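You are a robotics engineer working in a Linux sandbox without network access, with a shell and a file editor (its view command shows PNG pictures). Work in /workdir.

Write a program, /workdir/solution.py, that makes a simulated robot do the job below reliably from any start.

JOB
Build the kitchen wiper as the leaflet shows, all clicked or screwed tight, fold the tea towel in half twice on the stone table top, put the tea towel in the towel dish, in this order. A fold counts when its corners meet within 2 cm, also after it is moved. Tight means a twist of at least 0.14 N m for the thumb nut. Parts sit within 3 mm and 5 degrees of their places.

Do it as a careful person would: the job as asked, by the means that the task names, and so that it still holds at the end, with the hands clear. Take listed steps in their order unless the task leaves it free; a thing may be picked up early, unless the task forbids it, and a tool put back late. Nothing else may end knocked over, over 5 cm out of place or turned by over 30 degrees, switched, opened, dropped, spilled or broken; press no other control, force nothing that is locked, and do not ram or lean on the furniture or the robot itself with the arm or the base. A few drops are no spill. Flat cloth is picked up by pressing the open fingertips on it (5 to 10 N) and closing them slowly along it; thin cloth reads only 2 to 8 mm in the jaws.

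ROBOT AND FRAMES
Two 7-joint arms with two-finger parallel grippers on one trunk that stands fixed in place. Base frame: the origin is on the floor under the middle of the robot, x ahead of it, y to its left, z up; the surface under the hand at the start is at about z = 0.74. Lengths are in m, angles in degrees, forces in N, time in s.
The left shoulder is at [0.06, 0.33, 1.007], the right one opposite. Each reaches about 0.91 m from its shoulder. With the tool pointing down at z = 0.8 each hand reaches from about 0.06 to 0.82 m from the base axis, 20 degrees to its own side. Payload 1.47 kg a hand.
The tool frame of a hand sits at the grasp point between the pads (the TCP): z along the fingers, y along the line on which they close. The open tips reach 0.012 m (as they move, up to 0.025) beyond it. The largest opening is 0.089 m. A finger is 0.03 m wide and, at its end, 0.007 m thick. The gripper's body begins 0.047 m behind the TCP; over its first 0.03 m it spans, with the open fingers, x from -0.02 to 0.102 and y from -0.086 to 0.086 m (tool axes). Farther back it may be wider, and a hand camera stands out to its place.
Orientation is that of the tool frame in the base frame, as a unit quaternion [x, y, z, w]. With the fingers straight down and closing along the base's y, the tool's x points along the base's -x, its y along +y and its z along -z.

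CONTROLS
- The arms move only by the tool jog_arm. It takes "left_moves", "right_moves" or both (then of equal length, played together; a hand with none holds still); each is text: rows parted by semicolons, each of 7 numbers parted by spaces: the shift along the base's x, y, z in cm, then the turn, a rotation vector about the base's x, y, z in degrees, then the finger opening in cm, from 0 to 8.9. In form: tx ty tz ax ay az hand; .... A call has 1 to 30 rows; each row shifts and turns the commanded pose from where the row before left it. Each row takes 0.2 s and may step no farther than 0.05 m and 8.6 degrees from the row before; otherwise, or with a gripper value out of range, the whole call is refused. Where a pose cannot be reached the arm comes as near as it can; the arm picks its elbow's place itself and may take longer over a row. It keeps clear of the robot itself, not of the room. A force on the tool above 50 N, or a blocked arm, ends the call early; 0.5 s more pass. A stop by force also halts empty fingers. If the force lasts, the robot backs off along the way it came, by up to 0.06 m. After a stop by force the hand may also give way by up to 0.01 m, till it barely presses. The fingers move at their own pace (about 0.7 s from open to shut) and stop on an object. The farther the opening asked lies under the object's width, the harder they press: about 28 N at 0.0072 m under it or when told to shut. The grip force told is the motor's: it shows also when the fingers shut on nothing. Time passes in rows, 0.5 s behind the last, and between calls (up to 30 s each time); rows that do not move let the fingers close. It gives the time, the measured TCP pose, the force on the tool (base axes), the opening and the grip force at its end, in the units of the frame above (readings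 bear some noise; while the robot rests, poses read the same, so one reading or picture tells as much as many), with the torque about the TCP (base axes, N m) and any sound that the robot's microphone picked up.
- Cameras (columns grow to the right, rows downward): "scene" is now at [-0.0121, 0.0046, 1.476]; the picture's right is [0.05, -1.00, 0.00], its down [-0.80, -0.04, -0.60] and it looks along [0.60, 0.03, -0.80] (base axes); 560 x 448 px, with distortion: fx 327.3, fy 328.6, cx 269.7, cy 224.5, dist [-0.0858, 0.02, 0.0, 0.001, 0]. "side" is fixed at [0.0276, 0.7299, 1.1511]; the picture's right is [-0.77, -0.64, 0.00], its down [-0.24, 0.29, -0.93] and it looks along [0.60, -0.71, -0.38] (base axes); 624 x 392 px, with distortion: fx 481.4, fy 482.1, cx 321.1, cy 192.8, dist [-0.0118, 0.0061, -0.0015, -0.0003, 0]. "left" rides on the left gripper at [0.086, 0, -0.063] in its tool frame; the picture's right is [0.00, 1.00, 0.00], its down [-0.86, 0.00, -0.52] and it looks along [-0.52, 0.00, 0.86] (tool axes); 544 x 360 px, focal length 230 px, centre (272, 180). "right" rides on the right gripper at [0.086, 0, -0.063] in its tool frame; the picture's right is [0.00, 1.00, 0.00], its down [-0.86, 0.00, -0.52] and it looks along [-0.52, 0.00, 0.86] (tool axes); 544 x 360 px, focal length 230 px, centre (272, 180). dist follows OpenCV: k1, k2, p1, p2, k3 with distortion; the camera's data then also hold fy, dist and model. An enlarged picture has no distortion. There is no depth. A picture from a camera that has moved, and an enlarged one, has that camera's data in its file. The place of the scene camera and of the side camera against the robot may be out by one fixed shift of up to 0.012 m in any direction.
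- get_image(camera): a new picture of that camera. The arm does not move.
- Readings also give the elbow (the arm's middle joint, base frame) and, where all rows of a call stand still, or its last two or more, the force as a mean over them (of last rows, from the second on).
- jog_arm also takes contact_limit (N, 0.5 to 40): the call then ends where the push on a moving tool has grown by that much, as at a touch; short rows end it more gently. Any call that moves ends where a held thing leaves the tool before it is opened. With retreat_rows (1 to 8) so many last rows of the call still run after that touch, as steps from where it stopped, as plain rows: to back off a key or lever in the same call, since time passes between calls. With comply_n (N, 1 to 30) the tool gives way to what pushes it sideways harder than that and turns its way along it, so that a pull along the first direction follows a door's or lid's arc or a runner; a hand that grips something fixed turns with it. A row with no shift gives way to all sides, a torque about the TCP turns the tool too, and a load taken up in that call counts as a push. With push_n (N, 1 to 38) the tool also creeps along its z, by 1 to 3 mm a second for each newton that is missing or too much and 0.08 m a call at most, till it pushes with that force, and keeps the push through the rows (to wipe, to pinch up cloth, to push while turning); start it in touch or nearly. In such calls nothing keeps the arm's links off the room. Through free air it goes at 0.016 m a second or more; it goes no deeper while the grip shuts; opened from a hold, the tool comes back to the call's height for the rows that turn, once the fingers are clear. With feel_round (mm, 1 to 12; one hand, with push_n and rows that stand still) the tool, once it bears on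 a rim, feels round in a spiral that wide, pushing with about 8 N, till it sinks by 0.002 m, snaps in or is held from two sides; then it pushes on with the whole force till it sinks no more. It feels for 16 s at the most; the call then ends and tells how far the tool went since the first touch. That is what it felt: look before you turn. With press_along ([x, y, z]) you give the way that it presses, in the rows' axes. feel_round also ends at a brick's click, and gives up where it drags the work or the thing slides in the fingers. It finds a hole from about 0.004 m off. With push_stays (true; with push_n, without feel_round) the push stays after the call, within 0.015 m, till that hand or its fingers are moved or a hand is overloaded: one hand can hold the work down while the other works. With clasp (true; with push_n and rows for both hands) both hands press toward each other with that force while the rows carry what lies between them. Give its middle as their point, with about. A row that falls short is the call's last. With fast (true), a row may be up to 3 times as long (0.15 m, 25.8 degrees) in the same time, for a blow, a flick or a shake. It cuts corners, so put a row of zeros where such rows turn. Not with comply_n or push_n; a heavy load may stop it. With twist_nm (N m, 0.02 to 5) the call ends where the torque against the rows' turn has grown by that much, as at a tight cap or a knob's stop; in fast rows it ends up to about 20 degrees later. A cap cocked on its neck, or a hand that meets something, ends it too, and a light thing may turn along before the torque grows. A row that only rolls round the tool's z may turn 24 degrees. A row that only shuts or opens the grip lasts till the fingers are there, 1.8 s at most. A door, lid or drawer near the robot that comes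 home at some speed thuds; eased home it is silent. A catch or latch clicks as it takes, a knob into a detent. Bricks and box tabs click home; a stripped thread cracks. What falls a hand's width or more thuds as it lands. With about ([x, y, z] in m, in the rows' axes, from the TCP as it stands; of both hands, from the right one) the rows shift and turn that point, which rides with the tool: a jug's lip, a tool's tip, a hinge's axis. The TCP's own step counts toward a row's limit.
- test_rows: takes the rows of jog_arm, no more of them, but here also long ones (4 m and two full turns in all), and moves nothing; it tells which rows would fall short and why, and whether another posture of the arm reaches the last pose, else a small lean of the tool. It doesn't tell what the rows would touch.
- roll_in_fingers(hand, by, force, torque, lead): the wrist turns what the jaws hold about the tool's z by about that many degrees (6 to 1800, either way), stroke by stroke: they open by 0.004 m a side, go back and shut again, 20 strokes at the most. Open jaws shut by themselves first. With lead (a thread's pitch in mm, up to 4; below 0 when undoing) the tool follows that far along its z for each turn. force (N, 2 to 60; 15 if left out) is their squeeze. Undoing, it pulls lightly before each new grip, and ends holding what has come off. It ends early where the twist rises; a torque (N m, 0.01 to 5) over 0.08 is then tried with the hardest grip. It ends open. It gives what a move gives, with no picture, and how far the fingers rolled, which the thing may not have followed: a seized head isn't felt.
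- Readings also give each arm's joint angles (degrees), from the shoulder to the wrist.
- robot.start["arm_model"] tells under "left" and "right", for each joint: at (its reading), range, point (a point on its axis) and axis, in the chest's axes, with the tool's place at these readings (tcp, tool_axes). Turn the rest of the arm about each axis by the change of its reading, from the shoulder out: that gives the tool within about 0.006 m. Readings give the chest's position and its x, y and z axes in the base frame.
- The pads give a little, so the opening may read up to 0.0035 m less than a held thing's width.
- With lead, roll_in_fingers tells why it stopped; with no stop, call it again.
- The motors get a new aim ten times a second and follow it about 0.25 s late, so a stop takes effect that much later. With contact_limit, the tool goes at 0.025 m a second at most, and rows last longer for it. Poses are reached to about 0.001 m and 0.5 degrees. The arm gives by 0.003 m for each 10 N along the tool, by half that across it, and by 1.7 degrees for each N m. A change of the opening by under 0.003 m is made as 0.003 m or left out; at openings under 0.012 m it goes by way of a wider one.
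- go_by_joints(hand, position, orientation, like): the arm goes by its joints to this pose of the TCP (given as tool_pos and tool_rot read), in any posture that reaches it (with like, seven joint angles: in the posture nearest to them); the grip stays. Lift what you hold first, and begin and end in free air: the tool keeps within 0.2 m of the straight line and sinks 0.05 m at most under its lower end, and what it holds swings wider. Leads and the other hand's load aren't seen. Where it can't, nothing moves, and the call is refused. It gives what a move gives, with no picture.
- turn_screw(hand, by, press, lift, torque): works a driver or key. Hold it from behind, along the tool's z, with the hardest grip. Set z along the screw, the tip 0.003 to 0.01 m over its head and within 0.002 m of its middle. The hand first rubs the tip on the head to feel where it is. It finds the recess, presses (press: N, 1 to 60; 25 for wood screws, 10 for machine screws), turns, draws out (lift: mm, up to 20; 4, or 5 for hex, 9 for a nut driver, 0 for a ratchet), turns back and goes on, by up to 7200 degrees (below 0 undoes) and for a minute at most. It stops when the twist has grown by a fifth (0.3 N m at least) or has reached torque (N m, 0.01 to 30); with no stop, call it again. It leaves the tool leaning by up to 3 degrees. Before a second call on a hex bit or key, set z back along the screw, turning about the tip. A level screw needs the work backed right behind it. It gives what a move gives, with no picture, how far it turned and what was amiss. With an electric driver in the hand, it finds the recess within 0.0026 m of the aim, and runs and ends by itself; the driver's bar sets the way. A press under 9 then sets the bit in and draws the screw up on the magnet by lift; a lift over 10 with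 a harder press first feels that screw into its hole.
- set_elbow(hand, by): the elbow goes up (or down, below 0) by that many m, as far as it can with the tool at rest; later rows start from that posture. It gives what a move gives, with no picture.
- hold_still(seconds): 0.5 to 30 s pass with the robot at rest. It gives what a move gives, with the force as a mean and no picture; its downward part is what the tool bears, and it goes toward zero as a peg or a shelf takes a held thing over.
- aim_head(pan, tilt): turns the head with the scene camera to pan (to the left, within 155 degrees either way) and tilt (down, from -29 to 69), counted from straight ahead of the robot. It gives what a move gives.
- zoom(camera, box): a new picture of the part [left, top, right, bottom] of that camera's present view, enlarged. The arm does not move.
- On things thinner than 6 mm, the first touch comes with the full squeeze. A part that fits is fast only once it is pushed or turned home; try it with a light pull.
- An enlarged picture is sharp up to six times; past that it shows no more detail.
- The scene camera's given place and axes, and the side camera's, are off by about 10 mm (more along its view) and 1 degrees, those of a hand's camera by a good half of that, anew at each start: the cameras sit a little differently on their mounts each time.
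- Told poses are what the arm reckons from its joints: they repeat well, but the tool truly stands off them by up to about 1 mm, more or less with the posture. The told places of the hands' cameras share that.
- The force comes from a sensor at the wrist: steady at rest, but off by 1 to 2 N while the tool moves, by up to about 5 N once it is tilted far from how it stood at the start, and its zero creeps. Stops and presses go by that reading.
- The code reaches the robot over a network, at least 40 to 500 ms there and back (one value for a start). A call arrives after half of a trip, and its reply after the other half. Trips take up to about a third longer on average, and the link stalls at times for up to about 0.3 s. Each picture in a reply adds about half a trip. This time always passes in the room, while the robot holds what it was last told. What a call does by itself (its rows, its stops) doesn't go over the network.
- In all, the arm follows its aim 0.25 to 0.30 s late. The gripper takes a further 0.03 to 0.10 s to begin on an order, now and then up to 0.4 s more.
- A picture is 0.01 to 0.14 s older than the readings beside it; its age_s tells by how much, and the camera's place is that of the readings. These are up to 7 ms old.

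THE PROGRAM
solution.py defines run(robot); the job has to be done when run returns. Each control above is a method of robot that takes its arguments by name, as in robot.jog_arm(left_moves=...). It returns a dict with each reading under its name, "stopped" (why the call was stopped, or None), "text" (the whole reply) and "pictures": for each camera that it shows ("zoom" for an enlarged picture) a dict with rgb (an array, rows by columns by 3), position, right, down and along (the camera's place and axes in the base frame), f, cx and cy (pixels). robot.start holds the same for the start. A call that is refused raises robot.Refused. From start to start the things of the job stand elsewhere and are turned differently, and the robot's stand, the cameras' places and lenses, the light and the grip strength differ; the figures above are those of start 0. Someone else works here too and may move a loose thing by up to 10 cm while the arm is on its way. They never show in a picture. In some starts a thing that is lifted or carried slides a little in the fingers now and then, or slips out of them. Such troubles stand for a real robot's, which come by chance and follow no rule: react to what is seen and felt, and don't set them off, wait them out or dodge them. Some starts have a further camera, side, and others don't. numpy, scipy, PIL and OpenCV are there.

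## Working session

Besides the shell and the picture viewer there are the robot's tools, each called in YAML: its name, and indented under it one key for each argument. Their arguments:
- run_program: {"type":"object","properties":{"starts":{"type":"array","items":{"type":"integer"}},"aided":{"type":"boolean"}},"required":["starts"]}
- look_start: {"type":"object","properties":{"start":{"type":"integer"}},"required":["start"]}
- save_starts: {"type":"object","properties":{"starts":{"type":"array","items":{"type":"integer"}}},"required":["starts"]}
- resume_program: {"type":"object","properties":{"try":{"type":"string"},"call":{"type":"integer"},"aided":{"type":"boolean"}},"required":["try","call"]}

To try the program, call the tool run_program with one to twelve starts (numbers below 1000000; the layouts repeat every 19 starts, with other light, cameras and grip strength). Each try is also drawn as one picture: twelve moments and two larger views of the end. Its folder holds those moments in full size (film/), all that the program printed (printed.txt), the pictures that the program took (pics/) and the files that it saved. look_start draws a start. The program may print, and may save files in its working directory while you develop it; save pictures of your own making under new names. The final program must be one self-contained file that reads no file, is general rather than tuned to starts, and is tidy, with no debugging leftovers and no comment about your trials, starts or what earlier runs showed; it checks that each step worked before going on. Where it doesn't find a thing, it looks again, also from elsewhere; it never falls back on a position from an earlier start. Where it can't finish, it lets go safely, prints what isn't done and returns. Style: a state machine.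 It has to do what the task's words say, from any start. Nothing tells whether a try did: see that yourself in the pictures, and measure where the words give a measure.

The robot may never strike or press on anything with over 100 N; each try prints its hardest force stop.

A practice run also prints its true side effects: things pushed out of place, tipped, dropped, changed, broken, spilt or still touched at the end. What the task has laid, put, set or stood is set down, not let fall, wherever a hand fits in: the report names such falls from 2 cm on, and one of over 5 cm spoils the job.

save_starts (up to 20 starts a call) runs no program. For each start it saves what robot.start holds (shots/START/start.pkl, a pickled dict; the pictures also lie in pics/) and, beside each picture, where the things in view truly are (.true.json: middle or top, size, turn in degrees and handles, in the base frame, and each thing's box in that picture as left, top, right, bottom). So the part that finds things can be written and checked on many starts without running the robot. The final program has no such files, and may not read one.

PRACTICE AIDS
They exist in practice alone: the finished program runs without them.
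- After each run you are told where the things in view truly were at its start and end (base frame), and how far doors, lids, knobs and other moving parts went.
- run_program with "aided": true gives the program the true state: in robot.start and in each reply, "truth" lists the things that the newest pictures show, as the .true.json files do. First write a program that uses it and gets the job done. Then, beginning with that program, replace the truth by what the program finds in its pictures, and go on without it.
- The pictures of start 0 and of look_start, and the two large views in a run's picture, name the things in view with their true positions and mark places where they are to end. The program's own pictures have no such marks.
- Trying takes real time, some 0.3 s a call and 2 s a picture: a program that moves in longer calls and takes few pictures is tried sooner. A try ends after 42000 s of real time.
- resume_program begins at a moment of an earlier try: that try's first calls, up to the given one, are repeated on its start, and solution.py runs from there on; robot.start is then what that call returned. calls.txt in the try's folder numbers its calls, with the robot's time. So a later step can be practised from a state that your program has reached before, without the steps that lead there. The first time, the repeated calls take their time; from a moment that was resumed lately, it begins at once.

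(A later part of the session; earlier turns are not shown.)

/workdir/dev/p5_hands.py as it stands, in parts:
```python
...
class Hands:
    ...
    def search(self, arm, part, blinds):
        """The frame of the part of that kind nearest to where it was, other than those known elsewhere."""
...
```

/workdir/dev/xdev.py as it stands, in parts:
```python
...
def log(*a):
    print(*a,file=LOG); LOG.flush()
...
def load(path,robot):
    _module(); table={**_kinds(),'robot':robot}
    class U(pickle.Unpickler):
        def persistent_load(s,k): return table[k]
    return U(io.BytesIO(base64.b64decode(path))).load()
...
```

```bash
cd /workdir/dev; cat p8_survey.py p9_job.py xdev.py xj.py mk.sh lg.sh
```

```text
# ---------------------------------------------------------------- looking over the table

FORWARD = lean_towards(0, 20)
LEFT_LOOKOUTS = [tool_frame([0.36, 0.08, 1.08], 0), tool_frame([0.60, 0.10, 1.08], 130, FORWARD),
                 tool_frame([0.64, 0.33, 1.08], 215, FORWARD), tool_frame([0.36, 0.42, 1.08], -20)]
RIGHT_LOOKOUTS = [tool_frame([0.38, -0.42, 1.08], 20), tool_frame([0.62, -0.25, 1.08], 180, FORWARD / 2),
                  tool_frame([0.52, -0.06, 1.0], 110)]


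class Surveyor:
    """Finds out where everything lies, and how the hand cameras sit."""

    def __init__(self, hands):
        self.hands, self.bench = hands, hands.bench
        self.left, self.right = hands.body.arms

    def tour(self, arm, lookouts):
        views = []
        for lookout in lookouts:
            self.hands.go(arm, lookout, WIDE_OPEN)
            views += self.hands.eyes[arm].look_round()
        return views

    def sightings(self, views, kinds, blinds, freedom=ON_TABLE):
        low = (self.bench.front or PARTS_LOW[0], PARTS_LOW[1])
        return [(part, view.pixel_size(part.middle)) for view in views
                for part in find_parts(view, kinds, low, TABLE_HIGH, blinds, freedom)]

    def first_look(self):
        """Work out the left camera's mount, the leaflet's place and the table's edge."""
        bench, eye = self.bench, self.hands.eyes[self.left]
        self.right.take_posture(PARKING["right"])
        self.left.take_posture(LEFT_LOOKOUTS[0])
        views = self.tour(self.left, LEFT_LOOKOUTS)
        rough = merged(self.sightings(views, (HANDLE, BAR, HEAD), (), (30, 30, 15, 0, 0, 20)))
        rough = [Part(part.kind, Frame.level(at_height(part.frame.pos, TABLE_Z), part.frame.yaw)) for part in rough]
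        eye.error = mount_error(rough, views)
        views = eye.corrected(views)
        bench.leaflet, bench.front = Leaflet.find(views), front_edge(views)
        self.find_parts(views, 0)
        bench.left_end = max(bench.leaflet.sheet()[:, 1].max() - 0.02, *(part.tops[:, 1].max() + 0.02 for part in bench.things))
        log("survey", eye.error.pos * 1000, rotation_vector(eye.error.axes))
        long_parts = [part for part in bench.things if not part.kind.is_round]
        near = min((part for part in long_parts if part.kind is not STRIP), key=lambda part: abs(distance(part.middle, self.left.shoulder) - 0.45))
        close = []
        for roll in (300, 220, 140, 60):
            pose = tool_frame(at_height(near.middle, 0.85), self.left.azimuth(near.middle) + roll)
            self.hands.go(self.left, bench.leaflet.kept_away(pose))
            close.append(eye.look(near.frame.world(near.kind.shape.points), 0.01))
        eye.error = mount_error(long_parts, views + close * 2)
        log("close", eye.error.pos * 1000, rotation_vector(eye.error.axes))
        views = eye.corrected(views)
        for part in long_parts:
            part.frame = fit_shape(part.kind.shape, part.frame, views, blinds=bench.blinds)[0]
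        eye = self.hands.eyes[self.right]
        right_views = self.tour(self.right, RIGHT_LOOKOUTS)
        eye.error = mount_error(long_parts, right_views, measured=True)
        log("right", eye.error.pos * 1000, rotation_vector(eye.error.axes))
        right_views = eye.corrected(right_views)
        bench.towel = carved(right_views, towel_mask, (0.005, 0.02, 0.035, 0.05), bench.blinds)
        bench.dish = carved(right_views, dish_mask, (0.02, 0.05), bench.blinds)

    def look_again(self, step):
        """Find the work and the parts that are left anew; the right hand looks too if one is missing."""
        views = self.tour(self.left, LEFT_LOOKOUTS)
        self.find_parts(views, step)
        if len(self.bench.parts) < len(SEATS) - step:
            self.find_parts(views + self.tour(self.right, RIGHT_LOOKOUTS), step)

    def find_parts(self, views, step):
        bench = self.bench
        for kind in WORK_KINDS[step:step + 2]:
            works = merged(self.sightings(views, [kind], bench.blinds), 0.8 if kind is HEAD else 0.6)
            if works:
                break
        else:
            raise Lost(f"the {WORK_KINDS[step].name} was not found")
        bench.work = Part(WORK_KINDS[step], works[0].frame)
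        needed = [seat.kind for seat in SEATS[step:]]
        parts = merged(self.sightings(views, set(needed), bench.blinds + works[0].solids * (kind is not HEAD)))
        bench.parts = [part for kind in KINDS
                       for part in [part for part in parts if part.kind is kind][:needed.count(kind)]]


# ---------------------------------------------------------------- the state machine

State = enum.Enum("State", "SURVEY PLAN SHIFT_PART MOVE_WORK TAKE_PART FIT_PART PRESS_PART SCREW_PART CHECK_PART "
                           "RECOVER FIND_ON_WORK DONE GIVE_UP")
MAX_SETBACKS = 6


class Job:
    """Each state is the method of its name; it returns the next state or raises a Setback."""

    def __init__(self, robot):
        self.body, self.bench = Body(robot), Bench()
        self.hands = Hands(self.body, self.bench)
        self.surveyor, self.builder = Surveyor(self.hands), Builder(self.hands)
        self.state = State.SURVEY
        self.surveyed = False
        self.part = None
        self.setbacks = 0

    def run(self):
        while self.state not in (State.DONE, State.GIVE_UP):
            try:
                self.state = getattr(self, self.state.name.lower())()
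            except Setback as setback:
                print(f"Setback in {self.state.name}: {setback}.")
                self.setbacks += 1
                self.state = State.RECOVER if self.setbacks <= MAX_SETBACKS else State.GIVE_UP
        print(self.state.name)

    def survey(self):
        self.surveyor.first_look()
        self.surveyed = True
        return State.PLAN

    def plan(self):
        """Choose what to do next for the current step of the leaflet."""
        builder, bench = self.builder, self.bench
        if builder.step == len(SEATS):
            return State.DONE
        if builder.site is None:
            builder.choose_site()
        on_site = builder.work_is_on_site()
        wanted = builder.next_part()
        blocking = [part for part in builder.in_the_way(builder.site)
                    if not (part is wanted and (on_site or part.kind is HANDLE))]
        if blocking:
            self.part = blocking[0]
            return State.SHIFT_PART
        if not on_site:
            return State.MOVE_WORK
        self.part = wanted
        return State.TAKE_PART if builder.fitting_grasps(wanted) else State.SHIFT_PART

    def shift_part(self):
        self.builder.shift(self.part)
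        return State.PLAN

    def move_work(self):
        self.builder.move_work()
        return State.PLAN

    def take_part(self):
        self.hands.pick(self.part, self.builder.fitting_grasp)
        return State.FIT_PART

    def fit_part(self):
        builder, arm = self.builder, self.builder.arm
        for _ in range(3):
            if builder.insert(builder.bring()):
                break
            arm.back_off(0.02)
        else:
            raise Setback(f"the {self.part.kind.name} does not go on")
        self.bench.parts.remove(self.part)
        if self.part.kind is NUT:
            return State.SCREW_PART
        self.hands.let_go()
        arm.back_off(0.03)
        return State.PRESS_PART if self.part.kind in SNAP_KINDS and not builder.snapped else State.CHECK_PART

    def press_part(self):
        if not self.builder.press_home():
            raise Setback(f"the {self.builder.seat.kind.name} did not snap in")
        return State.CHECK_PART

    def screw_part(self):
        builder = self.builder
        builder.screw_down()
        builder.arm.back_off(0.025)
        excess = builder.feel_top()
        builder.arm.back_off(0.03)
        if abs(excess) > 2 * MM:
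            raise Setback("the thumb nut is stuck above its place")
        return State.CHECK_PART

    def check_part(self):
        builder, bench = self.builder, self.bench
        height = builder.height_on_seat()
        if height is None or abs(height) > 3 * MM:
            raise Lost(f"the {builder.seat.kind.name} is not in its place")
        builder.step += 1
        bench.work.kind = WORK_KINDS[builder.step]
        moved = builder.site is None or distance(bench.work.frame.pos, builder.site.pos) > 0.02
        builder.site = None if moved or builder.step == HANDLE_STEP else bench.work.frame
        self.setbacks = 0
        return State.PLAN

    def recover(self):
        """Empty the hands safely and look at everything again."""
        self.empty_hands()
        if not self.surveyed:
            return State.SURVEY
        self.surveyor.look_again(self.builder.step)
        self.builder.site = None
        return State.FIND_ON_WORK if self.builder.part_is_unaccounted_for() else State.PLAN

    def empty_hands(self):
        hands = self.hands
        try:
            if hands.load and grips(hands.load.arm, hands.load.part.kind):
                hands.put_down(self.builder.free_spot(hands.load))
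        finally:
            hands.load = None
            for arm in self.body.arms:
                hands.get_clear(arm)

    def find_on_work(self):
        """A part that is no longer on the table may already sit on the work."""
        builder, kind = self.builder, self.builder.seat.kind
        builder.go_to_seat()
        if builder.height_on_seat() is None:
            raise Lost(f"a {kind.name} is missing")
        self.body.sounds.clear()
        return State.SCREW_PART if kind is NUT else State.PRESS_PART if kind in SNAP_KINDS else State.CHECK_PART


def run(robot):
    Job(robot).run()


# ---- dev wrapper
import pickle, sys, io, base64, types, re, time
np.set_printoptions(precision=4,suppress=True,linewidth=200)
def truth(b,name): return [t for t in b.readings.get('truth',[]) if t['name']==name]
def extra(r):
    t=' | '.join(l for l in r['text'].split('\n') if not any(l.startswith(k) for k in('left_','right_','chest','head pan','time_s','truth')) and 'joints allow' not in l)
    return t.replace('the force on the tool changed by as much as was asked; the commanded pose now lies on the row\'s line, as far along as the tool got','TOUCH')
COUNT=[0]
LOG=open('log.txt','w')
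def log(*a):
    print(*a,file=LOG); LOG.flush()
_call=Body.call
def _logged(self,control,**k):
    r=_call(self,control,**k)
    self.count=COUNT[0]=getattr(self,'count',0)+1
    if control in('zoom','get_image'):
        log(self.count,control,k.get('camera'),k.get('box')); return r
    sides=[s for s in('left','right') if s+'_moves' in k or k.get('hand')==s]
    o={a:b for a,b in k.items() if not a.endswith('_moves') and a not in('hand','like','orientation','position')}
    for s in sides:
        a=getattr(self,s); y,l=yaw_and_lean(a.pose)
        log(self.count,'t%.1f'%r['time_s'],control[:4],s[0],k.get(s+'_moves','').count(';')+1,o or '',a.pose.pos,'y%.1f l%.1f'%(y,np.linalg.norm(l)),'F',a.force.round(1),'Tz',a.reading('torque')[2],'g',a.width,a.reading('finger_force'),extra(r))
    return r
Body.call=_logged
_fit=fit_shape
def draw(view,items,name):
    im=np.clip(view.colour*140,0,255).astype(np.uint8); im=cv2.resize(im,None,fx=1.5,fy=1.5,interpolation=cv2.INTER_CUBIC)
    for shape,frame,*bl in items:
        for p in view.outline(shape,frame,*bl)[3]:
            cv2.circle(im,tuple(np.round(((p+0.5)*1.5-0.5)*8).astype(int).tolist()),6,(0,255,0),-1,cv2.LINE_AA,3)
    cv2.imwrite(name,im[...,::-1])
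def _kinds(): return {**{'k%d'%i:k for i,k in enumerate(KINDS)},**{'w%d'%i:k for i,k in enumerate(WORK_KINDS) if i},**{'s%d'%i:k for i,k in enumerate(SEATS)}}
def _module():
    m=types.ModuleType(__name__); m.__dict__.update(globals()); sys.modules[__name__]=m
def save(obj,body,tag=''):
    _module(); ids={id(v):k for k,v in _kinds().items()}; ids[id(body.robot)]='robot'
    class P(pickle.Pickler):
        def persistent_id(s,o): return ids.get(id(o))
    body.readings.pop('pictures',None)
    with open('ck%04d.pkl'%body.count,'wb') as f: P(f).dump(obj)
    log('CHECKPOINT',body.count,tag)
def load(path,robot):
    _module(); table={**_kinds(),'robot':robot}
    class U(pickle.Unpickler):
        def persistent_load(s,k): return table[k]
    return U(io.BytesIO(base64.b64decode(path))).load()
def report(b,bench):
    for p in bench.things:
        t=[t for t in truth(b,p.kind.name) if distance(t['centre'],p.middle)<0.04]
        log('  ',p.kind.name,p.frame.pos,round(p.frame.yaw,1),round(p.merit,2),[(x['centre'],x['yaw'],x['tilt']) for x in t])
import traceback
def _wrap(name):
    f=getattr(Job,name)
    def g(self):
        if name in CKS and hasattr(self.body,'count'): save(self,self.body,name)
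        log('STATE',name,self.builder.step,self.part.kind.name if self.part and name in('shift_part','take_part') else '')
        try: r=f(self)
        except Setback as e:
            log('SETBACK',e); raise
        if name in('survey','recover'): report(self.body,self.bench)
        return r
    setattr(Job,name,g)
CKS=('plan','recover','spread_towel','fold_towel','stow_towel','set_wiper_aside')
for _s in State:
    if hasattr(Job,_s.name.lower()): _wrap(_s.name.lower())
def run(robot):
    job=load(CK,robot) if CK else Job(robot)
    job.run()
#!/bin/bash
# mk.sh files... ; CK=path embeds a checkpoint
cd /workdir/dev; cat p[0-9]*.py "$@" > ../solution.py
if [ $# -gt 0 ]; then if [ -n "$CK" ]; then echo "CK='$(base64 -w0 /workdir/runs/$CK)'" >> ../solution.py; else echo "CK=None" >> ../solution.py; fi; fi
python3 -m py_compile ../solution.py
#!/bin/bash
# lg.sh run-prefix : key lines
cd /workdir; for R in runs/$1*; do echo "== $R"; grep -E "${P:-^(SETBACK|site|survey|close|right|  pressed)|force|left the}" $R/log.txt | cut -c1-${W:-170}; tail -${T:-1} $R/printed.txt | cut -c1-200; done
```

```bash
cd /workdir/runs; ls | tail -12; for s in 16 7; do echo == $s; awk '/STATE plan 9/{f=1} f' 022_start$s/log.txt | head -90 | cut -c1-190 | grep -v zoom; done
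```

```text
019_start16
020_start16
021_start16
021_start2
021_start3
021_start8
022_start13
022_start16
022_start2
022_start3
022_start7
022_start8
== 16
STATE plan 9 
STATE shift_part 9 hanging eyelet
409 t718.3 jog_ l 24  [0.5581 0.2212 0.82  ] y100.4 l0.3 F [-0.2  0.3 -0.1] Tz 0.03 g 0.0348 0.1 
  follow 1.0 1 1.0 [0.4327 0.3783 0.    ] [0. 0. 0.]
411 t719.8 jog_ l 1  [0.5597 0.2209 0.8125] y100.0 l0.1 F [ 0.   0.  -0.2] Tz 0.03 g 0.0348 0.1 
412 t722.2 jog_ l 8 {'contact_limit': 5} [0.5588 0.2209 0.7743] y100.0 l0.2 F [-0.4  0.3 -0.1] Tz 0.03 g 0.0348 0.1 
413 t724.2 jog_ l 1  [0.5587 0.2209 0.7746] y100.0 l0.2 F [-0.3  0.2 -0.1] Tz 0.03 g 0.0216 27.4 
414 t725.4 jog_ l 2  [0.5593 0.2216 0.7825] y100.1 l0.2 F [-0.2  0.1 -0.2] Tz 0.03 g 0.0216 27.4 
  follow 0.7 6 0.0 [  4.4892 -70.947   69.8557] [ 0.  27.9 35.9]
416 t730.0 jog_ l 9  [0.5307 0.2531 0.7798] y99.9 l4.9 F [-0.6  0.1  0. ] Tz 0.03 g 0.0216 27.6 
417 t731.5 jog_ l 3 {'contact_limit': 4} [0.5306 0.2541 0.7749] y99.9 l4.8 F [-0.5  0.4  0.6] Tz 0.03 g 0.0216 27.3 stopped in row 3 (left hand): TOUCH
418 t732.7 jog_ l 1  [0.5304 0.2537 0.7748] y99.9 l4.8 F [-0.4 -0.1 -0.1] Tz 0.03 g 0.0285 0.1 
419 t733.9 jog_ l 2  [0.5302 0.2537 0.8198] y100.0 l4.8 F [-0.4  0.1 -0.2] Tz 0.04 g 0.0285 0.0 
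CHECKPOINT 419 plan
STATE plan 9 
STATE take_part 9 grip pad
420 t738.4 jog_ l 15  [0.5614 0.1051 0.8108] y180.0 l0.4 F [-0.4 -0.2  0.4] Tz 0.03 g 0.0375 0.0 
  follow 1.0 1 1.0 [0.0015 0.6916 0.    ] [ 0.   0.  -1.8]
422 t740.0 jog_ l 1  [0.5618 0.1052 0.8024] y179.9 l0.4 F [-0.4  0.1  0. ] Tz 0.03 g 0.0375 0.0 
423 t742.4 jog_ l 8 {'contact_limit': 5} [0.5618 0.1059 0.7659] y-179.9 l0.3 F [-0.4  0.3 -0.1] Tz 0.03 g 0.0375 0.0 
424 t744.1 jog_ l 1  [0.5617 0.1059 0.7657] y-179.9 l0.3 F [-0.5  0.3  0. ] Tz 0.03 g 0.0228 25.8 
425 t745.3 jog_ l 2  [0.5618 0.1062 0.7736] y-179.9 l0.3 F [-0.4  0.2 -0.1] Tz 0.02 g 0.0228 25.8 
  follow 1.0 1 1.0 [-6.3789  0.1059 -6.469 ] [-0.3 10.   0.1]
STATE fit_part 9 
427 t748.8 jog_ l 11  [0.5269 0.1726 0.8138] y-170.3 l10.1 F [-0.5  0.3  0. ] Tz 0.02 g 0.0228 25.8 
  follow 0.95 1 0.95 [-0.4784  0.707   0.    ] [0. 0. 0.]
  follow 1.0 1 1.0 [-0.1564  0.2084  0.0011] [-0.2  0.1  0. ]
430 t750.7 jog_ l 1  [0.527  0.1726 0.8118] y-170.3 l10.2 F [-0.6  0.5  0.3] Tz 0.01 g 0.0228 26.1 
431 t751.9 jog_ l 2  [0.5272 0.1725 0.8055] y-170.2 l10.2 F [-0.3  0.4 -0.1] Tz 0.02 g 0.0228 25.3 
432 t752.9 jog_ l 1  [0.5266 0.1738 0.8047] y-170.8 l10.1 F [-0.4  0.2 -0.1] Tz 0.03 g 0.0228 26.2 
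  off [-0.401   0.6148  7.9358] [-0.291  -0.0128 -0.3106]
433 t754.9 jog_ l 5 {'contact_limit': 5} [0.5266 0.1736 0.796 ] y-170.8 l10.1 F [-0.3  0.4  0. ] Tz 0.02 g 0.0228 25.9 
  left [-0.401   0.4148 -0.7642]
434 t756.3 jog_ l 3 {'push_n': 10} [0.5277 0.1739 0.7939] y-170.8 l10.3 F [-2.1  1.8  7.5] Tz 0.02 g 0.0228 25.9 
  pushed [ 0.699   0.7148 -2.8642]
435 t758.3 jog_ l 1  [0.5277 0.1737 0.7941] y-170.8 l10.3 F [-0.4  0.3  0.1] Tz 0.02 g 0.0321 0.1 
436 t759.3 jog_ l 1  [0.5262 0.1747 0.8196] y-170.8 l10.3 F [0.  0.5 0.2] Tz 0.03 g 0.0321 0.1 
437 t760.3 jog_ l 1  [0.5281 0.1731 0.824 ] y-170.9 l10.3 F [-0.4  0.4  0.1] Tz 0.02 g 0.0321 0.0 
STATE press_part 9 
438 t761.7 jog_ l 2  [0.5276 0.1729 0.8128] y-170.8 l0.3 F [-0.2  0.5 -0.2] Tz 0.04 g 0.0321 0.0 
439 t763.1 jog_ l 1  [0.5276 0.1728 0.8128] y-170.8 l0.2 F [-0.2  0.5 -0.1] Tz 0.04 g 0.0 22.8 
440 t764.9 jog_ l 6 {'contact_limit': 4} [0.5283 0.1735 0.8043] y-170.8 l0.3 F [-0.5  0.2  1.2] Tz 0.03 g 0.0 21.6 stopped in row 5 (left hand): TOUCH
  top 5.80000000000003
441 t766.3 jog_ l 3 {'push_n': 14} [0.5281 0.173  0.8039] y-170.8 l0.2 F [-3.4  1.8 13.8] Tz 0.03 g 0.0 22.3 
442 t767.7 jog_ l 3 {'push_n': 22} [0.527  0.1725 0.8029] y-171.1 l0.1 F [-7.8  1.7 22.7] Tz 0.03 g 0.0 22.1 
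443 t769.1 jog_ l 3 {'push_n': 30} [0.5282 0.1722 0.8027] y-170.9 l0.5 F [-6.8  2.7 28.7] Tz 0.03 g 0.0 22.1 
444 t770.5 jog_ l 3 {'push_n': 38} [0.5294 0.1716 0.8028] y-171.1 l0.7 F [-7.3  2.7 36.8] Tz 0.03 g 0.0 22.2 
  pressed 38 False 4.2999999999999705
445 t771.5 jog_ l 1  [0.5227 0.1748 0.8125] y-170.9 l0.1 F [-0.4  0.4  0. ] Tz 0.03 g 0.0 22.1 
446 t772.5 jog_ l 1  [0.5301 0.172  0.8332] y-170.8 l0.5 F [-0.2  0.6 -0.4] Tz 0.03 g 0.0 22.1 
SETBACK the grip pad did not snap in
CHECKPOINT 446 recover
STATE recover 9 
447 t778.4 jog_ l 26  [0.36   0.0802 1.0807] y0.2 l0.2 F [-0.3  0.5 -0.1] Tz 0.03 g 0.0888 0.1 
451 t784.7 jog_ l 21  [0.6003 0.0998 1.0803] y129.9 l19.7 F [-0.5  0.3  0.3] Tz 0.02 g 0.0888 0.1 
455 t790.4 jog_ l 18  [0.64   0.3296 1.08  ] y-145.0 l19.9 F [-0.6  0.3  0.2] Tz 0.02 g 0.0888 0.0 
459 t796.8 jog_ l 22  [0.3602 0.4202 1.0802] y-19.9 l0.0 F [-0.2  0.2 -0.2] Tz 0.04 g 0.0888 0.0 
463 t808.1 jog_ l 30  [0.3602 0.4204 1.0499] y107.8 l0.2 F [-0.1  0.4  0. ] Tz 0.04 g 0.0888 0.0 
464 t809.5 jog_ l 3  [0.3602 0.4203 1.049 ] y100.1 l0.2 F [-0.2  0.4 -0.2] Tz 0.04 g 0.0888 0.1 
465 t812.9 jog_ r 13  [ 0.3789 -0.4197  1.0797] y19.8 l0.3 F [ 0.4 -0.2  0.1] Tz -0.01 g 0.0888 0.0 
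469 t819.5 jog_ r 23  [ 0.6186 -0.25    1.0801] y179.9 l9.8 F [ 0.2 -0.1 -0.1] Tz -0.01 g 0.0888 0.1 
473 t824.0 jog_ r 12  [ 0.5181 -0.06    0.9999] y110.0 l0.3 F [ 0.1 -0.3  0.3] Tz -0.01 g 0.0888 0.1 
   grip pad [ 0.6205 -0.0406  0.74  ] 3.5 0.98 [([0.621, -0.039, 0.745], 74.0, 0)]
== 7
STATE plan 9 
STATE take_part 9 grip pad
379 t599.3 jog_ l 8  [0.4113 0.0941 0.8097] y80.1 l0.4 F [-0.5 -0.5  0.1] Tz 0.0 g 0.0381 0.1 
  follow 1.0 1 1.0 [0.1645 1.5187 0.    ] [0. 0. 5.]
381 t600.5 jog_ l 1  [0.4127 0.0971 0.8027] y80.1 l0.2 F [-0.7 -0.5  0.2] Tz 0.01 g 0.0381 0.0 
382 t602.7 jog_ l 8 {'contact_limit': 5} [0.4125 0.0966 0.7661] y80.1 l0.2 F [-0.3 -0.5  0.2] Tz 0.01 g 0.0381 0.1 
383 t604.5 jog_ l 1  [0.4125 0.0966 0.7662] y80.1 l0.2 F [-0.5 -0.7  0.1] Tz 0.0 g 0.0234 16.6 
384 t605.5 jog_ l 2  [0.4125 0.0968 0.7739] y80.1 l0.2 F [-0.3 -0.3  0.2] Tz 0.0 g 0.0234 16.9 
  follow 1.0 1 1.0 [ 0.2803  3.4726 -3.6578] [ 5.8 -1.   0. ]
STATE fit_part 9 
386 t608.5 jog_ l 11  [0.4833 0.1078 0.8109] y87.6 l5.6 F [-0.7 -0.2  0.1] Tz 0.01 g 0.0248 20.2 
  follow 0.73 6 0.73 [ 0.589  -0.1326  0.    ] [0.  0.  0.2]
  follow 1.0 1 1.0 [ 0.0513 -2.8523  3.4058] [-5.1 -0.1  0.1]
389 t609.8 jog_ l 1  [0.4842 0.1085 0.8057] y87.6 l0.9 F [-0.6 -0.1 -0.2] Tz 0.0 g 0.0248 19.7 
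390 t610.9 jog_ l 2  [0.4838 0.1086 0.7987] y87.6 l1.1 F [-0.5 -0.6  0. ] Tz 0.0 g 0.0248 19.6 
391 t611.7 jog_ l 1  [0.4841 0.1075 0.7987] y87.6 l0.9 F [-0.7 -0.4  0.2] Tz -0.01 g 0.0248 19.8 
  off [ 0.3179 -0.5394  7.9629] [-0.0924 -0.4111  0.0302]
392 t613.3 jog_ l 5 {'contact_limit': 5} [0.4833 0.1075 0.7946] y87.6 l0.8 F [-0.6 -0.4  0.3] Tz 0.0 g 0.0248 20.2 stopped in row 5 (left hand): TOUCH
  left [-0.4821 -0.5394  3.8629]
393 t615.0 jog_ l 3 {'push_n': 10} [0.4838 0.1079 0.7916] y87.6 l0.9 F [-0.9  0.1  4.9] Tz 0.01 g 0.0248 26.7 
  pushed [ 0.0179 -0.1394  0.8629]
394 t616.5 jog_ l 1  [0.4838 0.1079 0.7919] y87.6 l0.9 F [-0.6 -0.5  0.1] Tz 0.0 g 0.0315 0.0 
395 t617.3 jog_ l 1  [0.4814 0.1084 0.8187] y87.6 l0.9 F [-0.6 -0.5 -0.1] Tz 0.0 g 0.0315 0.1 
396 t618.2 jog_ l 1  [0.485 0.107 0.822] y87.6 l0.9 F [-0.8 -0.3  0. ] Tz -0.01 g 0.0315 0.0 
STATE press_part 9 
397 t619.0 jog_ l 1  [0.4853 0.1072 0.8126] y87.6 l0.1 F [-0.6 -0.6  0.2] Tz 0.0 g 0.0315 0.1 
398 t620.0 jog_ l 1  [0.4849 0.1073 0.8124] y87.6 l0.3 F [-0.9 -0.5  0.2] Tz -0.01 g 0.0 22.8 
399 t622.0 jog_ l 6 {'contact_limit': 4} [0.4857 0.107  0.7998] y87.6 l0.3 F [-0.8 -0.6  1. ] Tz -0.01 g 0.0 22.3 stopped in row 6 (left hand): TOUCH
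  top 1.2999999999999705
400 t623.2 jog_ l 3 {'push_n': 14} [0.4857 0.1071 0.7994] y87.6 l0.3 F [-2.2  0.6 13.4] Tz -0.01 g 0.0 21.6 
401 t624.5 jog_ l 3 {'push_n': 22} [0.4855 0.1073 0.7982] y87.6 l0.3 F [-5.3  2.  22. ] Tz 0.01 g 0.0 21.7 heard: snap
  pressed 22 True -0.29999999999996696
402 t625.3 jog_ l 1  [0.4821 0.1091 0.8169] y87.7 l0.2 F [-0.5 -0.1 -0.3] Tz 0.0 g 0.0 22.2 
403 t626.1 jog_ l 1  [0.4853 0.1066 0.8288] y87.2 l0.4 F [-0.6 -0.1 -0.3] Tz -0.01 g 0.0 23.3 
STATE check_part 9 
  follow 0.74 6 0.73 [-1.2745 -1.3362  0.    ] [ 0.   0.  -1.4]
  follow 1.0 1 1.0 [-1.1214  0.2869  0.4731] [0. 0. 0.]
CHECKPOINT 405 plan
STATE plan 10 
STATE shift_part 10 grip pad
406 t630.1 jog_ l 14  [0.3605 0.4196 1.0508] y99.8 l0.3 F [-0.8 -0.3  0. ] Tz 0.0 g 0.0 22.7 
407 t636.7 jog_ r 29  [ 0.7453 -0.1419  0.8096] y-80.2 l0.5 F [-0.1  0.3  0.2] Tz -0.01 g 0.0385 0.0 
  follow 1.0 1 1.0 [-0.6399  3.1392  0.    ] [0.  0.  4.7]
409 t638.0 jog_ r 2  [ 0.7452 -0.1396  0.8026] y-90.2 l0.3 F [0.1 0.5 0.2] Tz -0.01 g 0.0385 0.1 
410 t640.2 jog_ r 8 {'contact_limit': 5} [ 0.7449 -0.1396  0.7646] y-90.0 l0.3 F [-0.2  0.9  0.4] Tz 0.0 g 0.0385 0.0 
411 t642.0 jog_ r 1  [ 0.7451 -0.139   0.7653] y-90.0 l0.3 F [-0.2  0.7  0.5] Tz -0.01 g 0.0234 18.6 
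412 t643.0 jog_ r 2  [ 0.7451 -0.139   0.7731] y-90.0 l0.3 F [-0.1  0.8  0.4] Tz -0.01 g 0.0234 19.0 
  follow 1.0 1 1.0 [ 0.0867 -4.0994 -5.0616] [-7.1 -0.1  0. ]
414 t648.7 jog_ r 19  [ 0.548  -0.0788  0.78  ] y-90.0 l7.0 F [-0.1  0.6  0.5] Tz 0.0 g 0.0234 18.5 
415 t649.9 jog_ r 3 {'contact_limit': 4} [ 0.548  -0.0786  0.7699] y-89.9 l7.0 F [-0.1  0.8  0.4] Tz -0.01 g 0.0234 18.1 
416 t650.9 jog_ r 1  [ 0.5479 -0.0786  0.7698] y-89.9 l7.0 F [-0.2  0.8  0.6] Tz -0.01 g 0.0315 0.0 
417 t652.1 jog_ r 2  [ 0.5483 -0.0785  0.8153] y-89.9 l7.0 F [-0.2  0.7  0.4] Tz -0.01 g 0.0315 0.3 
CHECKPOINT 417 plan
STATE plan 10 
STATE take_part 10 grip pad
418 t658.9 jog_ r 28  [ 0.3593 -0.4489  1.0494] y100.2 l0.2 F [-0.2  0.6  0.5] Tz -0.01 g 0.0315 0.1 
419 t662.7 jog_ l 15  [ 0.5487 -0.0815  0.8105] y70.0 l0.2 F [-0.7 -0.1  0.1] Tz 0.0 g 0.0381 0.0 
  follow 1.0 1 1.0 [0.2014 2.4386 0.    ] [0.  0.  8.5]
421 t663.9 jog_ l 1  [ 0.5495 -0.0785  0.8041] y70.0 l0.1 F [-0.9 -0.4  0. ] Tz 0.01 g 0.0381 0.0 
422 t666.1 jog_ l 8 {'contact_limit': 5} [ 0.5486 -0.0781  0.7653] y70.0 l0.2 F [-1.1 -0.4 -0.1] Tz 0.01 g 0.0381 0.2 
423 t667.9 jog_ l 1  [ 0.5487 -0.0782  0.7658] y69.8 l0.2 F [-1.  -0.2  0. ] Tz 0.01 g 0.0234 16.7 
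424 t668.9 jog_ l 2  [ 0.5488 -0.0784  0.7737] y69.8 l0.2 F [-0.8 -0.4 -0.4] Tz 0.01 g 0.0234 16.4 
  follow 1.0 1 1.0 [ 0.9923  4.2067 -3.28  ] [ 4.4 -2.  -0. ]
STATE fit_part 10 
426 t673.3 jog_ l 18  [0.4875 0.1396 0.811 ] y86.2 l5.0 F [-0.8 -0.1 -0.3] Tz 0.01 g 0.0234 17.0 
  follow 1.0 1 1.0 [1.0052 0.8331 0.    ] [0.  0.  1.4]
  follow 1.0 1 1.0 [-0.0181  0.5864 -0.0502] [ 1.  -0.   0.1]
429 t674.6 jog_ l 1  [0.4855 0.141  0.8085] y87.4 l5.7 F [-1.   0.2 -0.4] Tz 0.01 g 0.0245 18.0 
430 t675.6 jog_ l 2  [0.4859 0.141  0.8015] y87.4 l5.7 F [-0.8  0.  -0.3] Tz 0.02 g 0.0248 20.0 
431 t676.4 jog_ l 1  [0.4846 0.1417 0.8015] y87.9 l6.3 F [-1.1 -0.1 -0.2] Tz 0.02 g 0.0248 19.6 
  off [-0.7218  0.4544  8.0248] [-0.3487 -0.0023  0.3046]
432 t678.3 jog_ l 5 {'contact_limit': 5} [0.4854 0.141  0.7956] y87.9 l6.3 F [-1.2 -0.1  1.2] Tz 0.02 g 0.0248 20.3 stopped in row 5 (left hand): TOUCH
  left [ 0.0782 -0.2456  2.1248]
433 t680.0 jog_ l 3 {'push_n': 10} [0.4855 0.1406 0.7941] y87.9 l6.2 F [-2.2  0.2 10.1] Tz 0.03 g 0.0248 27.1 
  pushed [ 0.1782 -0.6456  0.6248]
434 t681.5 jog_ l 1  [0.4854 0.1405 0.7943] y87.8 l6.2 F [-0.9 -0.1 -0.2] Tz 0.02 g 0.0315 0.1 
435 t682.3 jog_ l 1  [0.4837 0.1422 0.8198] y87.9 l6.3 F [-1.3  0.2 -0.3] Tz 0.01 g 0.0315 0.0 
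436 t683.1 jog_ l 1  [0.4856 0.1399 0.8241] y87.9 l6.1 F [-1.   0.1 -0.2] Tz 0.02 g 0.0315 0.0 
```

```bash
cd /workdir/runs; cat ../dev/mont.py; python3 ../dev/mont.py 2 0.8 022_start16/look421.png 022_start16/look426.png 022_start7/look380.png 022_start7/look385.png 022_start7/look388.png 022_start7/look387.png
```

```text
import sys,glob
from PIL import Image, ImageDraw
def mont(files,out='/workdir/pics/m.png',cols=3,scale=1.0):
    ims=[Image.open(f).convert('RGB') for f in files]
    if scale!=1: ims=[i.resize((int(i.width*scale),int(i.height*scale)),Image.LANCZOS) for i in ims]
    w=max(i.width for i in ims); h=max(i.height for i in ims)
    W=Image.new('RGB',(w*min(cols,len(ims)),h*((len(ims)+cols-1)//cols)))
    d=ImageDraw.Draw(W)
    for j,im in enumerate(ims):
        W.paste(im,(w*(j%cols),h*(j//cols))); d.text((w*(j%cols)+3,h*(j//cols)+3),files[j].split('/')[-1],fill=(255,255,0))
    W.save(out)
if __name__=='__main__':
    mont(sys.argv[3:],cols=int(sys.argv[1]),scale=float(sys.argv[2]))
```

View /workdir/pics/m.png

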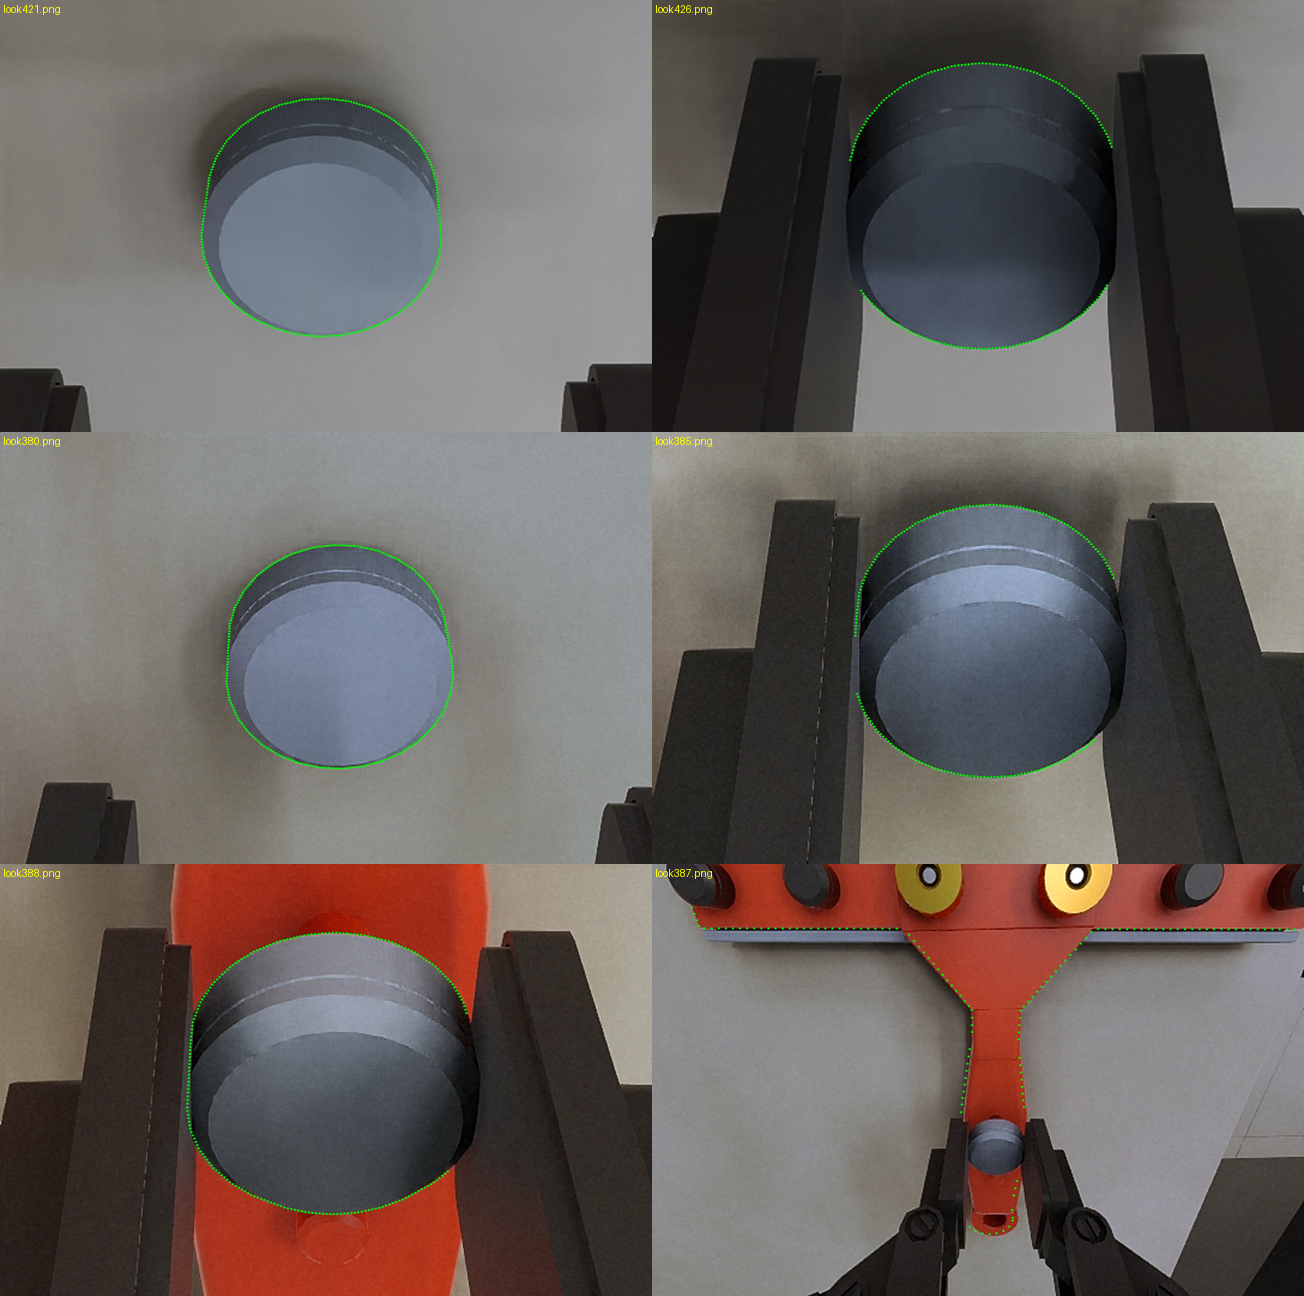

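```bash
cd /workdir/runs; python3 - <<'E'
import re,glob
for f in sorted(glob.glob('022_*/log.txt')):
    L=open(f).read().split('\n'); print(f)
    name=''
    for i,l in enumerate(L):
        if l.startswith('STATE take_part') or l.startswith('STATE shift') or l.startswith('STATE move_work'): name=l[6:]
        if l.startswith('  follow') and i>3 and re.search(r'jog_ \w 2  .*g 0.0\d+ [12]\d',L[i-2]) :
            y=re.search(r' y(-?[\d.]+)',L[i-2]).group(1)
            print('   ',name[:30].ljust(30),y.rjust(7),re.sub(r'(\.\d)\d+',r'\1',l[9:]))
E
```

```text
022_start13/log.txt
    take_part 0 rubber strip          89.4 0.9 1 0.9 [0.3 0.0 0.3] [ 0.1  0.3 -0. ]
    take_part 1 clamp bar           -168.3 1.0 1 1.0 [ 0.1 -0.3  1.1] [ 0.1 -0.1  0. ]
    take_part 2 black button        -179.9 0.9 1 0.9 [ 0.7 -0.1  0.6] [ 0.8  0.  -0. ]
    take_part 3 black button        -159.9 0.9 1 0.9 [ 0.6 -0.0  0.7] [ 0.9  0.1 -0. ]
    take_part 4 black button        -149.7 0.9 1 0.9 [0.2 0.2 0.9] [ 0.1  0.1 -0. ]
    take_part 4 black button         175.4 1.0 1 1.0 [-0.5  0.1  0.    ] [0. 0. 0.]
    take_part 5 black button        -160.0 0.9 1 0.9 [ 0.4  -0.2  0.7] [ 0.7  0.1 -0.1]
    move_work 6                      175.6 0.9 1 0.9 [ 0.5 -0.4  1.1 ] [-0.1 -2.3 -0.2]
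    take_part 6 wiper handle        -173.0 1.0 1 1.0 [0.3 0.0 0.9] [ 0.   0.1 -0.1]
    take_part 7 thumb nut           -140.1 0.8 1 0.8 [ 0.0 -0.3   0.4] [ 0.1 -0.1  0. ]
    take_part 8 thumb nut           -140.0 0.9 1 0.9 [1.1 0.3 0.7] [ 0. -0. -0.]
    take_part 8 thumb nut           -140.0 0.9 1 0.9 [0.4 0.2 0.4 ] [ 0.1 -0.1 -0. ]
    take_part 8 thumb nut           -140.0 0.9 1 0.9 [ 0.2 -0.1  0.8] [-0.  -0.1 -0. ]
    take_part 9 grip pad             119.9 1.0 1 1.0 [-2.6  4.6  -4.0] [ 6.   3.3 -0. ]
    shift_part 10 grip pad           169.9 1.0 1 1.0 [-2.8  0.4 -3.1] [ 7.5  9.9 -0.2]
    take_part 10 grip pad            110.0 1.0 1 1.0 [-2.1   5.5 -4.4] [ 7.8  2.  -0. ]
022_start16/log.txt
    take_part 0 rubber strip          97.0 0.9 1 0.9 [ 0.8  0.3 -0.0] [ 0.  0. -0.]
    move_work 1                      179.9 0.8 6 0.7 [0.5 0.3 0.0] [-0.3 -0.7  0.4]
    take_part 1 clamp bar             86.2 1.0 1 1.0 [0.4 0.2  0.2] [-0.2  0.2 -0. ]
    take_part 2 black button        -149.7 0.9 1 0.9 [0.3 0.2 0.6] [-0.1  0.  -0. ]
    take_part 3 black button        -129.8 0.9 1 0.9 [0.2 0.7 1.0] [-0. -0. -0.]
    take_part 4 black button        -160.2 0.9 1 0.9 [0.5  0.2 0.7] [-0. -0. -0.]
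    take_part 5 black button        -109.7 0.9 1 0.9 [0.3 0.6 0.7] [-0. -0.  0.]
    take_part 5 black button        -179.8 1.0 1 1.0 [0.2 0.3 0.    ] [ 0.  0. -0.]
    take_part 6 wiper handle         180.0 1.0 1 1.0 [0.2 0.6 0.8] [-0.4  0.4 -0.1]
    take_part 7 thumb nut            170.1 0.9 1 0.9 [0.4 0.2 0.2] [ 0.1 -0.1 -0. ]
    take_part 8 thumb nut           -160.0 0.9 1 0.9 [0.8  0.3 0.6 ] [-0. -0. -0.]
    shift_part 9 hanging eyelet      100.1 0.7 6 0.0 [  4.4 -70.9   69.8] [ 0.  27.9 35.9]
    take_part 9 grip pad            -179.9 1.0 1 1.0 [-6.3  0.1 -6.4 ] [-0.3 10.   0.1]
022_start2/log.txt
    take_part 0 rubber strip          89.6 0.9 1 0.9 [ 0.3 -0.0  0.1] [-0.3  0.3  0.2]
    take_part 0 rubber strip          82.7 0.9 1 0.9 [ 0.4 -0.2  0.0] [-0.   0.  -0.1]
    take_part 1 clamp bar             95.4 1.0 1 1.0 [0.2 0.2 1.0] [-0.3 -0.2 -0.1]
    take_part 2 black button         159.9 0.9 1 0.9 [0.3  0.0 0.1] [ 1.1 -0.1  0. ]
    take_part 3 black button        -150.0 0.9 1 0.9 [0.0 0.1 0.5] [2.2 1.7 0. ]
    take_part 4 black button        -159.5 0.9 1 0.9 [-0.3 -0.4  0.3] [0.1 0.2 0.1]
    take_part 5 black button        -139.9 0.9 1 0.9 [0.7 0.2 0.6] [0.1 0.2 0.1]
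    take_part 5 black button         172.9 1.0 1 1.0 [-0.1  0.5  0.    ] [ 0.   0.  -0.1]
    move_work 6                      173.2 1.0 1 1.0 [ 0.4 -0.3   0.3 ] [-0.2 -0.5 -0. ]
    take_part 6 wiper handle        -158.2 1.0 1 1.0 [0.1 0.3 0.9] [ 0.2  0.3 -0.1]
    take_part 7 thumb nut           -179.9 0.9 1 0.9 [ 0.4 -0.2    0.4] [ 0. -0. -0.]
    take_part 8 thumb nut           -129.9 0.8 1 0.8 [0.4 0.1  0.7] [ 0.1  0.  -0. ]
    take_part 9 grip pad             170.2 1.0 1 1.0 [-5.3  0.4 -5.3 ] [ 1.6  8.8 -0.1]
022_start3/log.txt
    take_part 0 rubber strip          89.6 0.9 1 0.9 [0.5 0.0 0.1 ] [-0.2  0.6  0.1]
    take_part 1 clamp bar             97.9 1.0 1 1.0 [ 1.0 -0.1  0.8] [-0.1  0.  -0.1]
    take_part 2 black button         160.0 0.9 1 0.9 [ 0.0 -0.1  0.3] [0.2 0.2 0.1]
    take_part 3 black button        -160.0 0.9 1 0.9 [-0.0 -0.1  0.2] [-0.   0.1  0. ]
    take_part 4 black button        -140.1 0.9 1 0.9 [ 0.3 -0.1  0.4] [-0.3 -0.   0.1]
    take_part 5 black button        -139.9 0.9 1 0.9 [-0.0  0.1  0.6] [0.1 0.3 0. ]
    shift_part 6 grip pad            160.0 1.0 1 1.0 [-4.3  0.9 -3.2] [ 1.1  6.8 -0.1]
    take_part 6 wiper handle        -175.9 1.0 1 1.0 [0.2   0.0 0.0] [-0.2 -0.1 -0.2]
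    take_part 7 thumb nut           -169.9 0.8 1 0.8 [0.5  0.3 0.7] [ 0.1 -0.2  0. ]
    take_part 8 thumb nut           -129.8 0.9 1 0.9 [0.4 0.4 0.9] [ 0.  -0.3 -0. ]
    take_part 9 grip pad             179.8 1.0 1 1.0 [-4.6 -0.0 -4.1 ] [-0.1  6.5 -0. ]
022_start7/log.txt
    move_work 0                       85.7 1.0 1 1.0 [0.2 0.3  0.1] [-0.4 -0.1 -0.1]
    take_part 0 rubber strip          93.4 1.0 1 1.0 [0.7 0.1 0.5] [ 0.  -0.1  0. ]
    take_part 1 clamp bar            -97.9 1.0 1 1.0 [0.0 0.4 0.8] [-0.  -0.3  0. ]
    take_part 2 black button          89.9 1.0 1 1.0 [-0.0 -0.4  0.1] [ 0.2 -0.   0. ]
    take_part 3 black button         100.1 1.0 1 1.0 [-0.2  -0.1  0.2] [ 0.1 -0.   0. ]
    take_part 4 black button         110.1 1.0 1 1.0 [-0.1  0.0  0.3] [0.1 0.  0. ]
    take_part 5 black button         129.9 1.0 1 1.0 [-0.0 -0.1  0.3] [0.1 0.1 0. ]
    take_part 6 wiper handle        -161.6 0.9 1 0.9 [0.2 0.1 0.0] [-0.8 -0.1 -0.2]
    take_part 7 thumb nut           -169.9 0.9 1 0.9 [0.6 0.3 0.5 ] [ 2.3 -0.1 -0. ]
    take_part 8 thumb nut           -149.7 0.9 1 0.9 [0.9 0.5 0.4] [0. 0. 0.]
    take_part 9 grip pad              80.1 1.0 1 1.0 [ 0.2  3.4 -3.6] [ 5.8 -1.   0. ]
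    shift_part 10 grip pad           -90.0 1.0 1 1.0 [ 0.0 -4.0 -5.0] [-7.1 -0.1  0. ]
    take_part 10 grip pad             69.8 1.0 1 1.0 [ 0.9  4.2 -3.2  ] [ 4.4 -2.  -0. ]
022_start8/log.txt
    take_part 0 rubber strip          88.4 0.9 1 0.9 [ 0.2 -0.5  1.2] [0.1 3.2 0.1]
    take_part 1 clamp bar             92.1 1.0 1 1.0 [0.5 0.0 0.7] [ 0. -0.  0.]
    take_part 2 black button        -180.0 0.9 1 0.9 [0.4 0.1 0.7   ] [-0.1 -0.1  0. ]
    take_part 3 black button        -120.2 0.9 1 0.9 [0.0 0.7 0.0] [-0.1 -0.2  0. ]
    take_part 4 black button        -160.0 0.9 1 0.9 [0.1 0.3 0.3] [-0.1 -0.   0.1]
    take_part 5 black button        -120.1 0.9 1 0.9 [0.1 0.4   0.7] [-0.  -0.2  0. ]
    take_part 6 wiper handle        -173.9 1.0 1 1.0 [-0.3 -0.2 -0.0] [-0.1 -0.1  0. ]
    take_part 7 thumb nut           -150.1 0.9 1 0.9 [0.0 0.4 1.2 ] [ 0.1 -0.1 -0. ]
    shift_part 8 thumb nut           180.0 0.9 1 0.9 [ 0.9 -0.0  0.6] [-0.1 -4.2 -0. ]
    take_part 8 thumb nut           -159.9 0.9 1 0.9 [0.5 0.3 0.8] [-0.1 -0.1 -0. ]
    take_part 9 grip pad            -179.9 1.0 1 1.0 [-5.5  0.0 -4.4] [ 0.1  9.1 -0. ]
```

```bash
cd /workdir/runs; python3 ../dev/mont.py 2 0.8 022_start16/look410.png 022_start16/look415.png; ls 022_start16/pics | sed -n '1,3p;$p'; python3 - <<'E'
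import json
for t in json.load(open('/workdir/shots/0/pics/000_scene.true.json')):
    print(t)
E
```

```text
000_left.json
000_left.png
000_right.json
707_zoom.png
time_s
things
```

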